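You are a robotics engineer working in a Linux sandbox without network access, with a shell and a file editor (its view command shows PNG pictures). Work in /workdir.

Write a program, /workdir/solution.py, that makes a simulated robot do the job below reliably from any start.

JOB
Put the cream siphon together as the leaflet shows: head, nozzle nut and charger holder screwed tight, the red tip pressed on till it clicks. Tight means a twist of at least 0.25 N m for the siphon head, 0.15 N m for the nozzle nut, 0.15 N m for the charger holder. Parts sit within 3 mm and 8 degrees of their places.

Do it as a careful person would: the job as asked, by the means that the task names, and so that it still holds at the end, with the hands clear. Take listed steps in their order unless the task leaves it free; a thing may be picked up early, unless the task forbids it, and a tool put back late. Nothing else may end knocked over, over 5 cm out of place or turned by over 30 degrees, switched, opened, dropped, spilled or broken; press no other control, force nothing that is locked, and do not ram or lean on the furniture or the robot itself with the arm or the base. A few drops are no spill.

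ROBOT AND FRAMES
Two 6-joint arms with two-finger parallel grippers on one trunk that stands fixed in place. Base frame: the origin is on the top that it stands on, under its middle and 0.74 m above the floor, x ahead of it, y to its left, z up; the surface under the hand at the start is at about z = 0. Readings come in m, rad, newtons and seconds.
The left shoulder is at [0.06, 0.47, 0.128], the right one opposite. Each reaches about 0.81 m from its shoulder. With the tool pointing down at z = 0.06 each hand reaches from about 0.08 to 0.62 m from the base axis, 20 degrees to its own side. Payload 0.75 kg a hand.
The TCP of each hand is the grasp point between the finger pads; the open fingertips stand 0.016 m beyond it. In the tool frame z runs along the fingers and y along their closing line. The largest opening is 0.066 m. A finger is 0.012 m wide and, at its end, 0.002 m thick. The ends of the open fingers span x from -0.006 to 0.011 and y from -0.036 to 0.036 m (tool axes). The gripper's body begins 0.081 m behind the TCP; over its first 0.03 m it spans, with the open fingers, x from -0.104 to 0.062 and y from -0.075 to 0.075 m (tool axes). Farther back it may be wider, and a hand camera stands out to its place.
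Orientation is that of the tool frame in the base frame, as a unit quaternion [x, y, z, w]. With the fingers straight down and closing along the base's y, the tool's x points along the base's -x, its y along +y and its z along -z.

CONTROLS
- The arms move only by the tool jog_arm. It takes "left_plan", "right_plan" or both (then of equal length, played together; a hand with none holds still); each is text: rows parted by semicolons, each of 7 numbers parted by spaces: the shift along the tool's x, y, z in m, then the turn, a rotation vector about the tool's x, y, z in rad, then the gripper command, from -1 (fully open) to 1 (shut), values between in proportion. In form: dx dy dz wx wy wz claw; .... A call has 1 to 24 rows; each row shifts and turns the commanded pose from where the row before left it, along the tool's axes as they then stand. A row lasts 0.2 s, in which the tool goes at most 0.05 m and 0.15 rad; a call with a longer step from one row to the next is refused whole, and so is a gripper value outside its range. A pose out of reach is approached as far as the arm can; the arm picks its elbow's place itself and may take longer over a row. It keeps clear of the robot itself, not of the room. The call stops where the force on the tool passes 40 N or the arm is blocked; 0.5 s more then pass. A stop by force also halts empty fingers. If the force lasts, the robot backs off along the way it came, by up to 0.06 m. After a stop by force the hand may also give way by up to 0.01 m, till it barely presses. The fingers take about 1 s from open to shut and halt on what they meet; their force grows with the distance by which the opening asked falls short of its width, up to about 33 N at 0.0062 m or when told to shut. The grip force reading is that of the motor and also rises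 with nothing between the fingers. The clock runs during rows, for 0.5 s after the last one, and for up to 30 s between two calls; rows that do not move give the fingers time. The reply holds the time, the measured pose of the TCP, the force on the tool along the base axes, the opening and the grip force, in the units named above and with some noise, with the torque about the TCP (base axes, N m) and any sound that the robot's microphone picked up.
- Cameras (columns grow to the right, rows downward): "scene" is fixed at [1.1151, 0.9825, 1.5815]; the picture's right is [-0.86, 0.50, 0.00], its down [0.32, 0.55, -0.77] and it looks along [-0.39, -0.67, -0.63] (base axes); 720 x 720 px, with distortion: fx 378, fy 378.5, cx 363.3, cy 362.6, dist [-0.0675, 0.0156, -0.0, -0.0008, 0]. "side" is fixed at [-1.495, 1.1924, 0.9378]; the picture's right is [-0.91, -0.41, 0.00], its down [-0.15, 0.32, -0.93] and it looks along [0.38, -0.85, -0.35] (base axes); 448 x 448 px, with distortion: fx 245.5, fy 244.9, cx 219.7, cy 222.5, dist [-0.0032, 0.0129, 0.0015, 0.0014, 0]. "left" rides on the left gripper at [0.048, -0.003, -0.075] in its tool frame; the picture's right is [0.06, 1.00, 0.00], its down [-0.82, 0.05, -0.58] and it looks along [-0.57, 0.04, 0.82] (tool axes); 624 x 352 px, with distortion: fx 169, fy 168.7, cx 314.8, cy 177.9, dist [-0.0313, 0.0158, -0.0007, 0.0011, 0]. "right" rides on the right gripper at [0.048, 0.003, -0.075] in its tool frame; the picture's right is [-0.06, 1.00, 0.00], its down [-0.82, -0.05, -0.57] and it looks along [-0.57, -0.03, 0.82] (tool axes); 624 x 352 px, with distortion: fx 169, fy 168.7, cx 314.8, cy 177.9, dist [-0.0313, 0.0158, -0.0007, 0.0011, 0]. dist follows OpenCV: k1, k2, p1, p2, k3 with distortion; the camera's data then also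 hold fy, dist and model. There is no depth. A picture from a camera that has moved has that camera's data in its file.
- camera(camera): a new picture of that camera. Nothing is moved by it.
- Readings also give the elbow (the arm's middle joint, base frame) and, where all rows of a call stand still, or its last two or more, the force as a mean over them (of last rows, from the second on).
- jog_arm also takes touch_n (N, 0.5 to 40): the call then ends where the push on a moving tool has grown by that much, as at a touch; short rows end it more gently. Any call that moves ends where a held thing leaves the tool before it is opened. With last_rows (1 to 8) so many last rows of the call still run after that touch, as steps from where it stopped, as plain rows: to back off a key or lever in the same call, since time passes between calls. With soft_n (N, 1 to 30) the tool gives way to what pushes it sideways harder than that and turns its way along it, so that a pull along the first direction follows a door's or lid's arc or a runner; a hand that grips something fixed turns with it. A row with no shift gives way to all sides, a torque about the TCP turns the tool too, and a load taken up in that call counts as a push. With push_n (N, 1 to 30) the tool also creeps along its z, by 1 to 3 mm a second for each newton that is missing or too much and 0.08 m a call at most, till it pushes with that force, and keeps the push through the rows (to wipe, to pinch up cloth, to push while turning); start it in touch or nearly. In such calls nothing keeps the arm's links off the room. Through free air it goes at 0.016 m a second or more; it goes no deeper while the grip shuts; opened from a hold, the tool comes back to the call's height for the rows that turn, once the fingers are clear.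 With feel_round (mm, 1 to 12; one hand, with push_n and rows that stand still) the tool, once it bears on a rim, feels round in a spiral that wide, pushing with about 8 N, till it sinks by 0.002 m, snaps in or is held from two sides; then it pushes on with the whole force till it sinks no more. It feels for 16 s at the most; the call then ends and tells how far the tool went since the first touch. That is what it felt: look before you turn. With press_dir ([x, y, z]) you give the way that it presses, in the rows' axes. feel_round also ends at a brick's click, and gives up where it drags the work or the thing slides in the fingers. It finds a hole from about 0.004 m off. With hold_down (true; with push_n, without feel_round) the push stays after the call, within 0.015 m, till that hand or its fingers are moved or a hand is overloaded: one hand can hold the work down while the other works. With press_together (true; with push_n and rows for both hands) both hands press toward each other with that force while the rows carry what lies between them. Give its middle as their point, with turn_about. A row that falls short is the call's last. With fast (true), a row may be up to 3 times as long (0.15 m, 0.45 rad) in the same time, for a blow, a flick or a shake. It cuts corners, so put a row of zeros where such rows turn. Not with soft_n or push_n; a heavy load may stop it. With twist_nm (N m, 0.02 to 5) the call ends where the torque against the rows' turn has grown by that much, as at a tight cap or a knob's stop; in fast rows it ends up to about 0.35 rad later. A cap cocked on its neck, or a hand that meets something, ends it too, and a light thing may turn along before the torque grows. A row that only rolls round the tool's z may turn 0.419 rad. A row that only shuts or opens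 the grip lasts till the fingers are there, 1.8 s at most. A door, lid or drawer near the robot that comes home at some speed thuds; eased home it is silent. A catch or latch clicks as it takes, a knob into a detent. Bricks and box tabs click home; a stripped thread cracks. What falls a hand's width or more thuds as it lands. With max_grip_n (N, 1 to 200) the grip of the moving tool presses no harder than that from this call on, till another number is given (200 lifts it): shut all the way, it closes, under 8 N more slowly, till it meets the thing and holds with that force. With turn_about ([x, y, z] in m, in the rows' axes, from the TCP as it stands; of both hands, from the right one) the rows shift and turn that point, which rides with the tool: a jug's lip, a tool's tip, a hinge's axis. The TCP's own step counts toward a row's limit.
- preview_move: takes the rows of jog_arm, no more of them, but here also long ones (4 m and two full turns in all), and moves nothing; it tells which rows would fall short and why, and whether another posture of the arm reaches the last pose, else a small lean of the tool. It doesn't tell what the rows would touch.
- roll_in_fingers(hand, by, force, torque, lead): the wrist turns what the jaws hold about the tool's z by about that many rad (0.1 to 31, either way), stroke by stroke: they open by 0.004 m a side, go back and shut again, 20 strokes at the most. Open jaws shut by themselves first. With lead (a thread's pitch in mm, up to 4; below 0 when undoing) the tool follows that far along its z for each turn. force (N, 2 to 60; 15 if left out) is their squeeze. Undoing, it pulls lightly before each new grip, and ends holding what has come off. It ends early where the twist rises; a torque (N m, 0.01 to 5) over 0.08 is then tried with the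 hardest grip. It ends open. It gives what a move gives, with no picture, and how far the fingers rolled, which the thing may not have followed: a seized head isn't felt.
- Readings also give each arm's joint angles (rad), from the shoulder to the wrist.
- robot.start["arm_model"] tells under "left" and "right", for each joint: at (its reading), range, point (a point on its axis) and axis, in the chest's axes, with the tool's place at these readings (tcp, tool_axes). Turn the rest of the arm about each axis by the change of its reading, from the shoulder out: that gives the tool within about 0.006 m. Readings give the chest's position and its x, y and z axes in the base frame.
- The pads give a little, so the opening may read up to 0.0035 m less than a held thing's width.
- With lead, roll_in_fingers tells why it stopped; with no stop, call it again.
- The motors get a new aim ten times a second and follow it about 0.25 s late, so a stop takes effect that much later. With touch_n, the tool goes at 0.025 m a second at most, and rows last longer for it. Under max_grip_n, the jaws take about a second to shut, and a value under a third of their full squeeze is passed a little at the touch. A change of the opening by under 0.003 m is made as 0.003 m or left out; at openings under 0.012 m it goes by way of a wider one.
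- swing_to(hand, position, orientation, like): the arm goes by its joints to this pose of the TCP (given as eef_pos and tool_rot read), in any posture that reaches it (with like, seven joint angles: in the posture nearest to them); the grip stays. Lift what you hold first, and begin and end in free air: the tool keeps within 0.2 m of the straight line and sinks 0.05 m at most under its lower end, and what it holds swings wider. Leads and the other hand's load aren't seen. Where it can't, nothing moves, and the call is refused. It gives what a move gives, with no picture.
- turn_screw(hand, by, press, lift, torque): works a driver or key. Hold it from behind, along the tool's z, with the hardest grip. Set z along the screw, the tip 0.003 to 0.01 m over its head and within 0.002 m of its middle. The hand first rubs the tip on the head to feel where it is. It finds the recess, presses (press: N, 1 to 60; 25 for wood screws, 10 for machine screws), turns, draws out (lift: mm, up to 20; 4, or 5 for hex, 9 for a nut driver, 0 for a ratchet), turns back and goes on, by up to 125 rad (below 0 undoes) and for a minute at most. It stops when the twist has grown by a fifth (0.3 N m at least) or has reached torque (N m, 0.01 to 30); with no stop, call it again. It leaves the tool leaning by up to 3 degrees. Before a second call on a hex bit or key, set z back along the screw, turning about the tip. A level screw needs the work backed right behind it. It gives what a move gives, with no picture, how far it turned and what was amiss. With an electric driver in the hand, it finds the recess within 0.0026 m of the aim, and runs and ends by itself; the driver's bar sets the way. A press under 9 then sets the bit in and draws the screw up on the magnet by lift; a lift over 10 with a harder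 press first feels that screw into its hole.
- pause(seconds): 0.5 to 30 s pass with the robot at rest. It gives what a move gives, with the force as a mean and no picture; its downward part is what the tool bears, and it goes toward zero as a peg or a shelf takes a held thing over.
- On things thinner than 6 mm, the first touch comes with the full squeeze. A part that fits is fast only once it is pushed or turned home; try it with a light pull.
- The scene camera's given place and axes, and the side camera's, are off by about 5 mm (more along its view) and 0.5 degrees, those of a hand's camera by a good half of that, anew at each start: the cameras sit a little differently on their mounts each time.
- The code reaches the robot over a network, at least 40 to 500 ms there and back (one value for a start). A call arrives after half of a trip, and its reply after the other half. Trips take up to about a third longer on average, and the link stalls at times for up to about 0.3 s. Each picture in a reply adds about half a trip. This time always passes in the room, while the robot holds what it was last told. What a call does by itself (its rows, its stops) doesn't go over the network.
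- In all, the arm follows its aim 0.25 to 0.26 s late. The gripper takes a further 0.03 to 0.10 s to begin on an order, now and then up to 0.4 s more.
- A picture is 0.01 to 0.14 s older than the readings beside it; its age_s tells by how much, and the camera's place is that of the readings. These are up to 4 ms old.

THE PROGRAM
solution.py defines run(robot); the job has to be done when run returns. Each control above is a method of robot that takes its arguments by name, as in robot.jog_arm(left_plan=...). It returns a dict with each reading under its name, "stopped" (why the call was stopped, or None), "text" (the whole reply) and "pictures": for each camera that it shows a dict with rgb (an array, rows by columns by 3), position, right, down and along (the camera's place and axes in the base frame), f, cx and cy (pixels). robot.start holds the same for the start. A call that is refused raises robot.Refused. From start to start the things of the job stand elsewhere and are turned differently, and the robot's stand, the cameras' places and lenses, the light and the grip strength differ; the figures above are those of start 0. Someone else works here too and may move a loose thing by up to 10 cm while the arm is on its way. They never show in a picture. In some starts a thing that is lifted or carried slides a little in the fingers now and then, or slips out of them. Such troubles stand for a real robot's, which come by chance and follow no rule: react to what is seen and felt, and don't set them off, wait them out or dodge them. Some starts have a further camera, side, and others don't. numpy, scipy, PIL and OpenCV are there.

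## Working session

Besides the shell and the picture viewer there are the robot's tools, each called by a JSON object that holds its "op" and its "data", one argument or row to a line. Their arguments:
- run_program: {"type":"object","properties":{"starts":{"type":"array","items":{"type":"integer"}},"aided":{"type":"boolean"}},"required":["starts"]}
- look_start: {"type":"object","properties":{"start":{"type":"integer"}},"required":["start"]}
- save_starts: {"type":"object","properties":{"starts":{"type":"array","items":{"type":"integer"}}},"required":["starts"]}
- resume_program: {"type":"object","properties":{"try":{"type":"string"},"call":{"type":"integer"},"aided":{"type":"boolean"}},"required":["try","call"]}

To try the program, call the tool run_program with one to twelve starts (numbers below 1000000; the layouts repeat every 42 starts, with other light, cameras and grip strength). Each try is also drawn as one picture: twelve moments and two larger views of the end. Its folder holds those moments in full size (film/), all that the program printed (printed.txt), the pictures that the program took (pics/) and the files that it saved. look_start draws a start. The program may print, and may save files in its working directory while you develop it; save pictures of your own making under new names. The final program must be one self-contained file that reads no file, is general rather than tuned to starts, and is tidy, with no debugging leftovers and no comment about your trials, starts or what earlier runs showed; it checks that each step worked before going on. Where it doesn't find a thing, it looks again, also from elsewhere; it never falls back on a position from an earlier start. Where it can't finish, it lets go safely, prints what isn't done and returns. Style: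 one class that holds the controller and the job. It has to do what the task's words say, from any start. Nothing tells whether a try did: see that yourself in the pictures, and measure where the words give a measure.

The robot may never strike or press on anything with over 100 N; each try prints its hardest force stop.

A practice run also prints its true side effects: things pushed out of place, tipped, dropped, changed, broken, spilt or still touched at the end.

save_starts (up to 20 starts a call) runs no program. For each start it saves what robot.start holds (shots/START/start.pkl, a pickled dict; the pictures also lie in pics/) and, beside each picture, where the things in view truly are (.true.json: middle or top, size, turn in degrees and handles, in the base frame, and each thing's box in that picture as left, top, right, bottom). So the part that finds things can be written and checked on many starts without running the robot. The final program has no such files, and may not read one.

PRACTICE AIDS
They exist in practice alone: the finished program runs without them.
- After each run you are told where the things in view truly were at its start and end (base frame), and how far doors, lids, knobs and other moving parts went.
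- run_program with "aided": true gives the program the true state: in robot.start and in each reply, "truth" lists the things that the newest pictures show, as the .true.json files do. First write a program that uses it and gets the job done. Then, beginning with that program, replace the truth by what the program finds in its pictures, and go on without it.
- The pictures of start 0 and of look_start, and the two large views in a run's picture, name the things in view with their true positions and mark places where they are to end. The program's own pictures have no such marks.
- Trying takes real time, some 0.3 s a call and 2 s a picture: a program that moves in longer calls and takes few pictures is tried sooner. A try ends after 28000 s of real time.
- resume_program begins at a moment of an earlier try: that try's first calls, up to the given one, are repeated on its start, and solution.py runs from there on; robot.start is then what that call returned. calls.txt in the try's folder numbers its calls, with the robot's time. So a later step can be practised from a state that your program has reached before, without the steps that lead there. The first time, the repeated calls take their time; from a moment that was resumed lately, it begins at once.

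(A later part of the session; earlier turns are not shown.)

View /workdir/runs/032_start100/film.png

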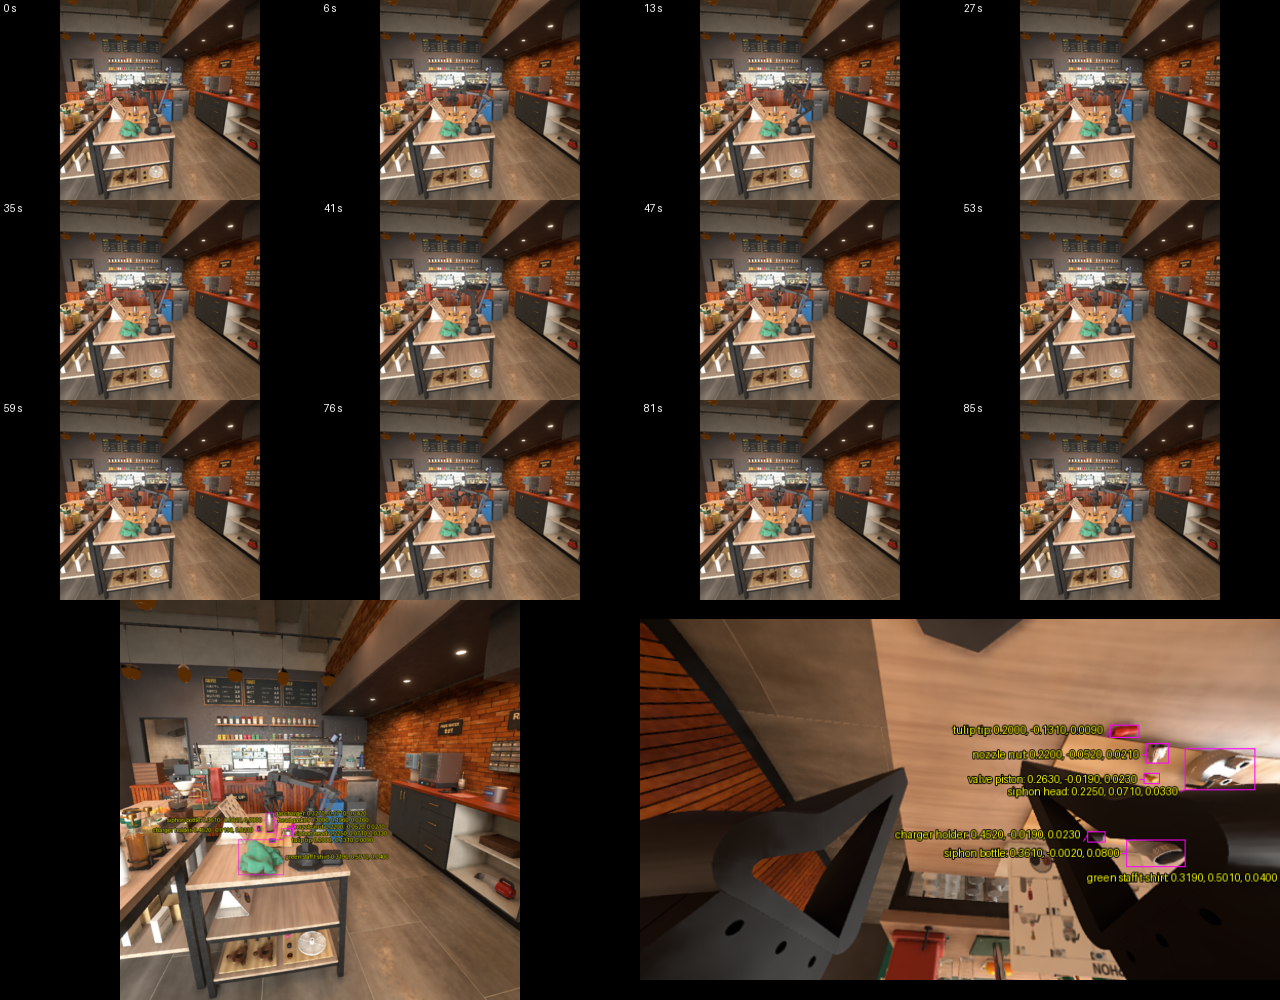

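```bash
cd /workdir && sed -n 420,900p solution.py
```

```text
def project(lens, camera, points):
    local = (points - camera[:3, 3]) @ camera[:3, :3]
    flat = local[..., :2] / np.maximum(local[..., 2:], 1e-4)
    r2 = np.minimum((flat ** 2).sum(-1, keepdims=True), 9)
    k1, k2, p1, p2 = lens.warp[:4]
    warped = flat * (1 + k1 * r2 + k2 * r2 ** 2 + 2 * (flat @ (p2, p1))[..., None]) + r2 * (p2, p1)
    return warped * lens.focal + lens.centre


def rays_of(lens, pixels):
    matrix = np.array([[lens.focal[0], 0, lens.centre[0]], [0, lens.focal[1], lens.centre[1]], [0, 0, 1]])
    flat = cv2.undistortPointsIter(np.asarray(pixels, float).reshape(-1, 1, 2), matrix, lens.warp, None, None, (3, 40, 1e-9))
    return unit(np.column_stack([flat[:, 0], np.ones(len(flat))]))


def sample(image, pixels):
    grid = np.float32(pixels).reshape(-1, pixels.shape[-2], 2)
    values = cv2.remap(image, grid, None, cv2.INTER_LINEAR, borderMode=cv2.BORDER_REPLICATE)
    return values.reshape(pixels.shape[:-1] + image.shape[2:])


def in_sight(view, points, margin=2.0):
    """Which points lie in the picture, and not behind a hand (margin in pixels)."""
    pixels = project(view.lens, view.camera, points)
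    seen = (pixels > 2).all(-1) & (pixels < view.lens.size - 3).all(-1)
    for to_tool, hulls in view.hands:
        seen[seen] = ~behind_hulls(hulls, apply(to_tool, view.camera[:3, 3]), apply(to_tool, points[seen]), margin / view.lens.focal[0])
    return seen


def features(view):
    """Features off the robot's hands: their rays in the camera's frame, and their descriptions.

    They are sought in a stereographic redrawing of the picture, in which shapes stay the same all over the wide view."""
    scale, half = 2.6 * view.lens.focal[0], np.array([285, 200])

    def rays_at(spots):
        flat = (spots - half) / scale
        square = (flat ** 2).sum(-1, keepdims=True)
        return np.concatenate([2 * flat, 1 - square], -1) / (1 + square)

    grid = np.dstack(np.meshgrid(np.arange(2 * half[0]), np.arange(2 * half[1])))
    drawn = sample(view.smooth.mean(2), project(view.lens, np.eye(4), rays_at(grid)))
    points, marks = cv2.SIFT_create(contrastThreshold=0.01, enable_precise_upscale=True).detectAndCompute(np.uint8(drawn), None)
    spots, sizes = np.array([point.pt for point in points]), np.array([point.size for point in points])
    rays = rays_at(spots)
    pixels = project(view.lens, np.eye(4), rays)
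    keep = in_sight(view, apply(view.camera, 2 * rays), margin=6) & (sizes < 14) & (np.minimum(pixels, view.lens.size - pixels).min(1) > 6)
    return Record(rays=rays[keep], marks=np.sqrt(marks / marks.sum(1, keepdims=True))[keep], sizes=sizes[keep],
                  spots=np.unique(spots[keep], axis=0, return_index=True, return_inverse=True)[1:])


def matches(first, second, cameras, gate):
    """Pairs of features that look alike and whose rays meet within the gate (rad), with how unlike they are."""
    rays0, rays1 = first.rays @ cameras[0][:3, :3].T, second.rays @ cameras[1][:3, :3].T
    base = unit(cameras[1][:3, 3] - cameras[0][:3, 3])
    fits = np.abs(np.float32(unit(np.cross(base, rays0))) @ np.float32(rays1.T)) < gate
    fits &= np.arccos(rays1 @ base) > np.arccos(rays0 @ base)[:, None] - gate
    alike = (first.marks @ second.marks.T) * fits
    best = alike.argmax(1)
    runner_up, winner = np.sqrt(2 - 2 * np.partition(alike, -2, 1)[:, -2:].clip(max=1)).T
    i = np.flatnonzero((alike.argmax(0)[best] == np.arange(len(best))) & (winner < 0.8 * runner_up) & (winner < 0.42))
    if gate > 0.05 and len(i) >= 10:
        flat0, flat1 = (rays[:, :2] / rays[:, 2:] for rays in (first.rays[i], second.rays[best[i]]))
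        agree = cv2.findEssentialMat(flat0, flat1, np.eye(3), cv2.RANSAC, 0.99, 0.006, 300)[1]
        i = i[:0] if agree is None else i[agree.ravel() > 0]
    i = i if len(i) >= (10 if gate > 0.05 else 5) else i[:0]
    return [(unlike, *pair) for unlike, *pair in zip(winner[i], *(f.spots[0][f.spots[1].ravel()][k] for f, k in ((first, i), (second, best[i]))))]


def tracks(found, cameras, gate):
    """Features followed through several pictures: for each sighting its picture, its track and its ray."""
    links = sorted((unlike, (a, i), (b, j)) for a, b in combinations(range(len(found)), 2)
                   for unlike, i, j in matches(found[a], found[b], (cameras[a], cameras[b]), gate))
    track_of = {}
    for _, *ends in links:
        one, two = (track_of.setdefault(end, {end[0]: end[1]}) for end in ends)
        if not one.keys() & two.keys():
            both = {**one, **two}
            eyes = cameras[list(both), :3, 3]
            rays = np.array([cameras[a, :3, :3] @ found[a].rays[i] for a, i in both.items()])
            if len(both) == 2 or gate > 0.05 or length(unit(meeting_point(eyes, rays) - eyes) - rays).max() < gate:
                track_of.update(dict.fromkeys(both.items(), both))
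    chosen = {id(track): track for track in track_of.values() if len(track) >= 3}.values()
    sightings = np.array([(a, number, *found[a].rays[i]) for number, track in enumerate(chosen) for a, i in track.items()]).reshape(-1, 5)
    return sightings[:, 0].astype(int), sightings[:, 1].astype(int), sightings[:, 2:]


def meeting_point(eyes, rays):
    across = np.eye(3) - rays[:, :, None] * rays[:, None]
    return np.linalg.solve(across.sum(0) + 1e-7 * np.eye(3), (across @ eyes[..., None]).sum(0)[:, 0] + 1e-6 * rays[0])


def summed(index, values, count):
    total = np.zeros((count,) + values.shape[1:])
    np.add.at(total, index, values)
    return total


def adjust_bundle(cameras_of, errors, spread, picture, track, rays, focal, widths):
    """The errors with which all sightings agree; also the tracked points, their scatter (m) and the misses (pixels)."""
    cameras = cameras_of(errors)
    n, m = len(cameras), track.max() + 1
    seen = (cameras[picture, :3, :3] @ rays[..., None])[..., 0]
    eyes, across = cameras[picture, :3, 3], np.eye(3) - seen[:, :, None] * seen[:, None]
    points = np.linalg.solve(summed(track, across, m) + 1e-6 * np.eye(3), summed(track, across @ eyes[..., None], m))[..., 0]
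    ahead = summed(track, ((points[track] - eyes) * seen).sum(1), m) / np.bincount(track)
    unlikely = ((ahead < 0.05) | (ahead > 6))[track]
    points[track[unlikely]] = (eyes + 2 * seen)[unlikely]
    for width in widths:
        cameras = cameras_of(errors)
        moved = np.array([cameras_of(errors + 1e-6 * e) for e in np.eye(len(errors))])
        spin = moved[..., :3, :3] @ np.swapaxes(cameras[:, :3, :3], 1, 2)
        by_error = np.concatenate([moved[..., :3, 3] - cameras[:, :3, 3], spin[..., [2, 0, 1], [1, 2, 0]]], -1).reshape(len(errors), -1).T / 1e-6
        seen = (cameras[picture, :3, :3] @ rays[..., None])[..., 0]
        span = points[track] - cameras[picture, :3, 3]
        far, toward = length(span), unit(span)
        miss = (toward - seen) * focal
        trust = (1 / (1 + (length(miss) / width) ** 2) / 0.3 ** 2)[:, None, None]
        by_point = (np.eye(3) - toward[:, :, None] * toward[:, None]) * (focal / far)[:, None, None]
        by_camera = np.concatenate([-by_point, skew(seen) * focal], 2)
        point_t, camera_t = trust * np.swapaxes(by_point, 1, 2), trust * np.swapaxes(by_camera, 1, 2)
        ranges = summed(track, far, m) / np.bincount(track)
        scatter = np.linalg.inv(summed(track, point_t @ by_point, m) + np.eye(3) / (0.3 * ranges[:, None, None]) ** 2)
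        point_pull = summed(track, point_t @ miss[..., None], m)
        shared = np.zeros((m, n, 6, 3))
        shared[track, picture] = camera_t @ by_point
        shared = shared.reshape(m, 6 * n, 3)
        reduced = -np.tensordot(shared @ scatter, shared, ((0, 2), (0, 2)))
        for i, block in enumerate(summed(picture, camera_t @ by_camera, n)):
            reduced[6 * i:6 * i + 6, 6 * i:6 * i + 6] += block
        pull = summed(picture, camera_t @ miss[..., None], n).ravel() - (shared @ (scatter @ point_pull)).sum(0).ravel()
        change = -np.linalg.solve(by_error.T @ reduced @ by_error + np.diag(spread ** -2), by_error.T @ pull + errors / spread ** 2)
        moves = -(scatter @ (point_pull + ((by_error @ change) @ shared)[..., None]))[..., 0]
        errors = errors + change
        points = points + moves * np.minimum(1, 0.4 * ranges / (length(moves) + 1e-9))[:, None]
    return errors, points, np.sqrt(np.trace(scatter, axis1=1, axis2=2)), length(miss)


# ---------------------------------------------------------------- fitting outlines to pictures


def unhidden(view, points, screens):
    """Which points the picture shows, past the hands and the screens (name: place)."""
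    seen = in_sight(view, points)
    for name, place in screens.items():
        for body in SHAPES[name]:
            back = invert(place @ body.place)
            seen[seen] = ~behind_solid(body, apply(back, view.camera[:3, 3]), apply(back, points[seen]))
    return seen


def visible_outline(view, parts, screens, spacing=2.0):
    """The outline points of the parts (name: place) that the picture can show; the screens only hide."""
    eye, pieces = view.camera[:3, 3], []
    for name, place in parts.items():
        stride = max(1, round(spacing * length(middle_of(name, place) - eye) / view.lens.focal[0] / SAMPLE))
        for body in SHAPES[name]:
            M = place @ body.place
            points, tangents, normals, weights, contour = outline(body, apply(invert(M), eye), stride)
            pieces.append((apply(M, points), tangents @ M[:3, :3].T, normals @ M[:3, :3].T, weights, contour, np.full(len(points), name)))
    columns = [np.concatenate(column) for column in zip(*pieces)]
    seen = unhidden(view, columns[0], {**screens, **parts})
    return [column[seen] for column in columns]


def edges_near(view, parts, screens, reach):
    """For each outline point the picture's edges across it, within reach pixels: their offsets and strengths."""
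    points, tangents, normals, weights, contour, names = visible_outline(view, parts, screens)
    if len(points) < 4:
        return None
    pixels = project(view.lens, view.camera, points)
    slopes = np.stack([project(view.lens, view.camera, points + 1e-5 * e) - pixels for e in np.eye(3)], -1) / 1e-5
    along = unit((slopes @ tangents[..., None])[..., 0])
    across = along[:, ::-1] * (-1, 1)
    across *= np.where((across * (slopes @ normals[..., None])[..., 0]).sum(1) < 0, -1, 1)[:, None]
    steps = np.arange(-2 * reach - 3, 2 * reach + 4) / 2
    line = pixels[:, None] + across[:, None] * steps[:, None]
    colours = sum(sample(view.smooth, line + k * along[:, None]) for k in (-1.0, 0.0, 1.0)) / 3
    change = ndimage.convolve1d(length(colours[:, 2:] - colours[:, :-2]), [0.25, 0.5, 0.25], 1)
    before, here, after = change[:, 1:-3], change[:, 2:-2], change[:, 3:-1]
    peak = (here >= before) & (here > after)
    offsets = steps[3:-3] + peak * 0.25 * (after - before) / np.maximum(2 * here - before - after, 1e-6)
    strengths = peak * here ** 2 / (here ** 2 + 5.0 ** 2)
    best = np.argsort(-strengths, 1)[:, :reach + 1]
    return Record(points=points, pixels=pixels, across=across, weights=weights, names=names, contour=contour, slopes=(across[:, None] @ slopes)[:, 0],
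                  offsets=np.take_along_axis(offsets, best, 1), strengths=np.take_along_axis(strengths, best, 1))


def agreement(offsets, strengths, shift, width):
    return strengths * np.exp(-0.5 * ((offsets - shift[..., None]) / width) ** 2)


def group(parts, shift, tilt=0.0, spin=0.0, pivot=None):
    """Parts that move as one, with the spread of their place: shift (m), tilt and spin about the vertical (rad)."""
    name, place = next(iter(parts.items()))
    spread = np.r_[np.broadcast_to(shift, 3), tilt, tilt, spin] + 1e-6
    return Record(parts=dict(parts), spread=spread, pivot=middle_of(name, place) if pivot is None else np.array(pivot), score=0.0, tint=0.0)


def fit(groups, views, screens=(), slack=0.0004, reaches=(6, 3, 2)):
    """Moves the groups till their outlines lie on the pictures' edges. Each camera may be off by its slack."""
    slack = np.broadcast_to(slack, len(views))
    spread = np.concatenate([g.spread for g in groups] + [np.repeat(slack + 1e-6, 3)])
    total = np.zeros(len(spread))
    screens = dict(screens)
    for reach in reaches:
        everything = {**screens, **{name: place for g in groups for name, place in g.parts.items()}}
        found, blocks, owners = [], [], []
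        for i, g in enumerate(groups):
            g.score, g.views = 0.0, views
            for j, view in enumerate(views):
                edges = edges_near(view, g.parts, everything, reach)
                if edges:
                    block = np.zeros((len(edges.points), len(spread)))
                    block[:, 6 * i:6 * i + 6] = np.hstack([edges.slopes, np.cross(edges.points - g.pivot, edges.slopes)])
                    block[:, 6 * len(groups) + 3 * j:][:, :3] = -edges.slopes
                    found.append(edges)
                    blocks.append(block)
                    owners.append(np.full(len(block), i))
        if not found:
            return groups
        J, owner = np.vstack(blocks), np.concatenate(owners)
        offsets, strengths, weights = (np.concatenate([getattr(e, key) for e in found]) for key in ("offsets", "strengths", "weights"))
        change = np.zeros(len(spread))
        for width in np.geomspace(0.5 * reach, max(0.5, 0.2 * reach), 10):
            shares = agreement(offsets, strengths, J @ change, width)
            shares *= (0.4 * weights / width ** 2 / (shares.sum(1) + 0.15))[:, None]
            information = J.T @ (J * shares.sum(1)[:, None]) + np.diag(spread ** -2)
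            change = np.linalg.solve(information, J.T @ (shares * offsets).sum(1) - total / spread ** 2)
        total += change
        met = agreement(offsets, strengths, J @ change, 0.7).max(1)
        views = [nudged(view, shift) for view, shift in zip(views, change[6 * len(groups):].reshape(-1, 3))]
        for i, g in enumerate(groups):
            shift, R = change[6 * i:6 * i + 3], rotation(change[6 * i + 3:6 * i + 6])
            g.parts, g.pivot, g.views = moved(g.parts, pose(R, g.pivot + shift - R @ g.pivot)), g.pivot + shift, views
            g.score = (met * weights)[owner == i].sum() / (weights[owner == i].sum() + 5)
    return groups


def nudged(view, shift):
    """The view with its hand taken to be that much elsewhere."""
    (to_tool, hulls), other = view.hands
    return Record(**{**vars(view), "camera": shifted(view.camera, shift), "hands": [(to_tool @ pose(p=-shift), hulls), other]})


def best_of(fits, lead=0.025):
    """The best of several fits of the same groups; the first, unless another is better by the lead."""
    return max(fits, key=lambda groups: sum(g.score + 0.3 * g.tint for g in groups) + lead * (groups is fits[0]))


def edge_maps(view):
    """For eight directions, how plainly an edge runs across that direction at each pixel."""
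    if "edges" not in view.maps:
        gx, gy = (cv2.Sobel(view.smooth, cv2.CV_32F, *order, scale=0.125) for order in ((1, 0), (0, 1)))
        xx, xy, yy = (gx * gx).sum(2), (gx * gy).sum(2), (gy * gy).sum(2)
        doubled = np.arange(8)[:, None, None] * np.pi / 4
        maps = ((xx - yy) * np.cos(doubled) + 2 * xy * np.sin(doubled)) / (xx + yy + 4.0 ** 2)
        view.maps["edges"] = np.float16([cv2.GaussianBlur(np.float32(np.maximum(m, 0) ** 2 + 0.5 * np.minimum(m, 0)), (0, 0), 0.7) for m in maps])
    return view.maps["edges"]


def sweep(view, points, tangents, weights, reach):
    """How well an outline meets the picture's edges when shifted by up to reach pixels each way."""
    total = np.zeros((2 * reach + 1, 2 * reach + 1), np.float32)
    pixels = project(view.lens, view.camera, points)
    along = project(view.lens, view.camera, points + 1e-4 * tangents) - pixels
    directions = np.round(np.arctan2(along[:, 0], -along[:, 1]) * 8 / np.pi).astype(int) % 8
    maps = np.pad(edge_maps(view), ((0, 0), (reach, reach), (reach, reach)))
    for (x, y), direction, weight in zip(np.round(pixels).astype(int), directions, weights):
        total += np.float32(weight) * maps[direction, y:y + 2 * reach + 1, x:x + 2 * reach + 1]
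    return total / (weights.sum() + 10)


def best_shift(trials, span, rise):
    """The shift, within the span and the rise, that best lays outlines on the pictures' edges; and its score.

    Each trial holds parts, a picture, screens, and whether these parts go with the shift (1) or against it (-1)."""
    shifts = np.stack(np.meshgrid(*(np.arange(-round(r / MM), round(r / MM) + 1) * MM for r in (span, span, rise))), -1).reshape(-1, 3)
    scores = -0.03 * ((shifts / (span, span, rise + 1e-6)) ** 2).sum(1)
    for parts, view, screens, sign in trials:
        points, tangents, _, weights, _, _ = visible_outline(view, parts, screens, 2.5)
        if len(points):
            moves = project(view.lens, view.camera, points.mean(0) + sign * shifts) - project(view.lens, view.camera, points.mean(0))
            reach = int(min(np.abs(moves).max(), 80)) + 2
            spread = cv2.dilate(sweep(view, points, tangents, weights, reach), np.ones((2 + (len(trials) > 1),) * 2))
            scores += ndimage.map_coordinates(spread, (moves + reach).T[::-1], order=1) / len(trials)
    return shifts[scores.argmax()], scores.max()


def search(parts, views, screens, span, rise=0.004):
    return best_shift([(parts, view, screens, 1) for view in views], span, rise)


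def sought(parts, views, screens, span, rise=0.004):
    return moved(parts, pose(p=search(parts, views, screens, span, rise)[0]))


# ---------------------------------------------------------------- seeking parts on the table

SPOT = 0.003  # the map of the table in which parts are sought
SPOTS = np.stack(np.meshgrid(np.arange(-0.09, 0.66, SPOT), np.arange(-0.6, 0.6, SPOT), [0.0], indexing="ij"), -1)[:, :, 0]
TINTS = ("blue", "yellow", "red", "pink", "black", "steel", "busy", "green", "board")
# The patches that each part makes: tint, size, and the heights over the table at which to look (mm).
LOOKS = {"tip": [("red", 7, (8, 19))], "gasket": [("blue", 16, (8, 19))], "holder": [("black", 12, (13, 24))],
         "bottle": [("busy", 18, (142,)), ("black", 18, (13,))], "head": [("steel", 18, (32, 44))],
         "piston": [("yellow", 4, (8, 13, 24, 32))], "charger": [("pink", 6, (8, 19, 44))], "nut": [("steel", 8, (13, 24))]}


def ramp(values, none, full):
    return np.clip((values - none) / (full - none), 0, 1)


def table_colours(view):
    """The logarithms of the colours that the picture shows on the middle of the table."""
    points = SPOTS[60:180:6, 80:320:6].reshape(-1, 3)
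    return np.log(sample(view.smooth, project(view.lens, view.camera, points)) + 5)[in_sight(view, points)]


def tint_maps(view, wood):
    """How much each pixel has of each tint, judged against the colour of the wood; last, whether it is free of the hands."""
    if "tints" not in view.maps:
        colours = np.log(view.smooth + 5) - np.float32(wood)
        red, yellow = colours[..., 0] - colours[..., 1], colours[..., 1] - colours[..., 2]
        light = colours.mean(2) - float(np.median(np.r_[(table_colours(view) - wood).mean(1), 0]))
        gx, gy = (cv2.Sobel(light, cv2.CV_32F, *order, scale=0.125) for order in ((1, 0), (0, 1)))
        xx, xy, yy = (cv2.GaussianBlur(m, (0, 0), 2.0) for m in (gx * gx, gx * gy, gy * gy))
        busy = ramp(np.sqrt(np.abs(xx + yy - np.hypot(xx - yy, 2 * xy)) / 2), 0.012, 0.05)
        grid = np.dstack(np.meshgrid(*(np.arange(2.5, size, 6) for size in view.lens.size)))
        free = in_sight(view, apply(view.camera, 0.6 * rays_of(view.lens, grid)), 4).reshape(grid.shape[:2])
        view.maps["tints"] = np.uint8(255 * np.dstack([
            ramp(red + yellow, -0.5, -0.75) * ramp(light, 0.3, 0.1), ramp(yellow, 0.16, 0.3) * ramp(np.abs(red), 0.3, 0.2), ramp(red, 0.3, 0.45),
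            ramp(red - yellow, 0.15, 0.23) * ramp(red, 0.33, 0.25), ramp(light, -0.2, -0.5) * ramp(np.abs(red + 0.1), 0.3, 0.2),
            (ramp(red + yellow, -0.18, -0.36) + busy) / 2, busy, ramp(red - yellow, -0.2, -0.35) * ramp(red, -0.15, -0.3),
            ramp(yellow, -0.2, 0.2) * ramp(red, -0.2, 0), cv2.resize(np.float32(free), tuple(view.lens.size)) > 0.99]))
    return view.maps["tints"]


def votes(views, woods, points):
    """For a sheet of points, the mean of each tint over the pictures that show them."""
    total = 0
    for view in views:
        pixels = np.round(project(view.lens, view.camera, points)).clip(0, view.lens.size - 1).astype(int)
        tints = np.float32(tint_maps(view, woods[view.hand])[pixels[..., 1], pixels[..., 0]]) / 255
        inside = ((pixels > 0) & (pixels < view.lens.size - 1)).all(-1)
        total = total + tints * np.float32(tints[..., -1] * inside * 0.3 / length(points - view.camera[:3, 3]).clip(0.25))[..., None]
    return dict(zip(TINTS + ("weight",), np.moveaxis(np.dstack([total[..., :-1] / (total[..., -1:] + 0.6), total[..., -1]]), -1, 0)))


def patches(shares, size):
    """How plainly a patch of this size (m) stands out from all round it."""
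    smooth = ndimage.gaussian_filter(shares, 0.7 * size / SPOT)
    return smooth - ndimage.grey_opening(smooth, 2 * int(2.2 * size / SPOT + 2) + 1)


def board_pose(shares):
    """The place of the rectangle whose inside differs most from its outside, just by its edge."""
    best = (-np.inf,)
    middle = (np.array(shares.shape[::-1]) - 1) / 2
    for angle in np.radians(np.arange(0, 180, 1.0)):
        size = max(shares.shape)
        R = turn(2, -angle)[:2, :2]
        warp = np.column_stack([R, middle - R @ (size / 2, size / 2)])
        turned = cv2.warpAffine(shares, warp, (size, size), flags=cv2.WARP_INVERSE_MAP | cv2.INTER_LINEAR, borderMode=cv2.BORDER_REPLICATE)
        sizes = [2 * np.round(BOARD_SIZE[::-1] / SPOT / 2 - 0.5).astype(int) + 1 + grow for grow in (-8, 0, 8)]
        sums = np.diff([cv2.boxFilter(turned, -1, tuple(box), normalize=False) for box in sizes], axis=0)
        inner, outer = sums / np.diff(np.prod(sizes, 1))[:, None, None]
        _, contrast, _, spot = cv2.minMaxLoc(inner - outer)
        best = max(best, (contrast, angle, *(warp @ (*spot, 1))[::-1]))
    return pose(turn(2, best[1]), SPOTS[0, 0] + SPOT * np.array([*best[2:], 0]))


def peaks(name, layers, allowed):
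    """The spots that look most like the part, best first, with how much they do."""
    likeness = np.mean([np.max([patches(layers(z)[tint], size * MM) for z in heights], 0) for tint, size, heights in LOOKS[name]], 0) * allowed
    for _ in range(8):
        top = np.unravel_index(likeness.argmax(), likeness.shape)
        strength = likeness[top]
        if strength < 0.08:
            return
        around = length(SPOTS - SPOTS[top])
        labels = ndimage.label((likeness > 0.6 * strength) & (around < max(0.03, min(HEIGHT[name], 0.06))))[0]
        patch = labels == labels[top]
        yield np.average(SPOTS[patch], 0, likeness[patch]), strength
        likeness[ndimage.binary_dilation(patch, iterations=3)] = 0


def attitudes(name):
    """The ways in which the part can rest on something level: its axes, and the height of its middle."""
    headings, half = np.arange(16) * np.pi / 8, HEIGHT[name] / 2
    ways = [(turn(2, heading), half) for heading in (headings if name == "head" else [0])]
    if name in ("gasket", "piston", "holder"):
        ways.append((turn(0, np.pi), half))
    if name in ("piston", "nut", "charger", "holder", "tip"):
        ways += [(turn(2, heading) @ turn(1, np.pi / 2), RADIUS[name]) for heading in headings]
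    return ways


def lowest(name, place):
    rings = SHAPES[name][0].rings
    return place[2, 3] + (rings[:, 1] * place[2, 2] - rings[:, 0] * length(place[2, :2])).min()


def tint_share(name, place, views, woods, screens):
    """How much of the part's surface, as far as the pictures show it, has the part's tint. Steel may mirror any."""
    tint = LOOKS[name][0][0]
    if tint == "steel":
        return 1.0
    r, z = SHAPES[name][0].walls[:, :2, None].transpose(1, 0, 2)
    angles = np.arange(24) * np.pi / 12
    points = apply(place, np.dstack([r * np.cos(angles), r * np.sin(angles), z + 0 * angles]).reshape(-1, 3))
    shares = [0.0]
    for view in views:
        x, y = np.round(project(view.lens, view.camera, points[unhidden(view, points, {**screens, name: place})])).astype(int).T
        shares += list(tint_maps(view, woods[view.hand])[y, x, TINTS.index(tint)] / 255)
    return np.mean(shares)


def bore_shows(place, views):
    """How plainly the pictures show a dark bore in the holder's first end, up to 1; negative where they show that end shut."""
    evidence = 0.0
    disc = apply(place, [(0, 0, 0)] + [(0.005 * np.cos(a), 0.005 * np.sin(a), 0) for a in range(6)])
    wall = turn(2, np.linspace(-0.8, 0.8, 5))[:, None, :, 0] * RADIUS["holder"] + np.outer(np.linspace(0.015, 0.06, 7), UP)
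    for view in views:
        toward = view.camera[:3, 3] - disc[0]
        facing = -unit(toward) @ place[:3, 2]
        if facing > 0.3 and in_sight(view, disc).all():
            flanks = apply(pose(frame(place[:3, 2], toward), disc[0]), wall)
            end, flank = (np.median(sample(view.smooth, project(view.lens, view.camera, lines)), (-2, -1)).min() + 3 for lines in (disc, flanks))
            evidence += (ramp(end / flank, 0.85, 0.5) * 2 - 1) * ramp(facing / length(toward), 1.0, 5.0)
    return np.clip(evidence, -1, 1)


# ---------------------------------------------------------------- the job

CELL = 0.01  # the map of what stands round the parts
MAP_CORNER = np.array([-0.3, -0.8, 0.0])
MAP = MAP_CORNER + CELL * np.moveaxis(np.indices((120, 161, 50)), 0, -1)
MAP_X, MAP_Y = MAP[:, :, 0, 0], MAP[:, :, 0, 1]
BOARD, BOARD_SIZE = 0.01, np.array([0.5, 0.28])  # the parts lie on the table or on a board this thick and large
NEST = np.array([0.1245, 0.067, 0.0])  # the board has a round nest about here and one opposite
LEAFLET = (0.42, 0.27)  # its width and height
FOUND, SURE = 0.38, 0.52  # the shares of an outline that must lie on edges
MARGIN = 0.02  # kept from everything on the way
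GAP = 0.008  # between an open finger and the part
APPROACH, LIFT, HOVER = 0.04, 0.035, 0.03  # the straight stretches to a grasp, up from it, and down to a mouth
TOUCH = 7.5  # a push from below that friction in the joints does not explain (N)
STROKE = 2.6  # the wrist rolls that far each way
SURPLUS = 0.15  # threads are twisted that much harder than asked (N m)
ATTEMPTS = 7
# Poses of the right hand for the first pictures (x, y, z, heading, tilt, lean); the left hand mirrors them.
SURVEY = [(0.33, -0.40, 0.29, 0.8, 0.6, -0.2), (0.22, -0.45, 0.22, 1.4, 0.6, 0.1), (0.14, -0.36, 0.30, 2.5, 0.0, -0.3),
          (0.12, -0.30, 0.24, 1.4, 0.7, -0.1), (0.14, -0.20, 0.26, 0.4, 0.7, 0.3), (0.22, -0.28, 0.23, 1.5, -0.4, -0.6),
          (0.31, -0.24, 0.28, 2.8, -0.3, 0.3), (0.25, 0.00, 0.22, 2.6, -0.3, -0.2), (0.13, -0.07, 0.23, -0.2, -0.2, -0.3),
          (0.24, -0.13, 0.28, -0.6, -0.2, 0.2), (0.29, -0.14, 0.22, 0.1, 0.3, 0.0)]
REST = (0.24, -0.42, 0.28, 0.3, 0.0, 0.0)


class SiphonJob:
    """The controller of both arms and the steps of the leaflet."""

    class Trouble(Exception):
        """A step did not go as it should."""

    class Lost(Trouble):
        """A part is not found, however the robot looks for it."""

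    def __init__(self, robot):
        self.robot = robot
        self.random = np.random.default_rng(0)
        self.arms = {}
        for hand, side in SIDE.items():
            model, picture = robot.start["arm_model"][hand], robot.start["pictures"][hand]
            q = np.delete(model["at"], 2)
            self.arms[hand] = Record(side=side, q=q, aim=chain(side, q)[0], play=np.zeros(6), grip=-1.0, opening=WIDEST, push=0.0, load=None,
                                     strained=False, ahead=np.zeros((0, 6)), errors=np.zeros(len(ERROR_SPREAD)), lens=lens_of(picture),
                                     mount=invert(chain(side, q)[0]) @ picture_pose(picture))
        self.places = {}  # where the parts that are in no hand stand or lie
        self.built = {"bottle": 0.0}  # what is put together so far, with the height of each part on its base
        self.driven = set()  # the parts that have been screwed or pressed, and so may not be lifted off again
        self.turner = None  # the hand that works from above while the other holds the bottle
```

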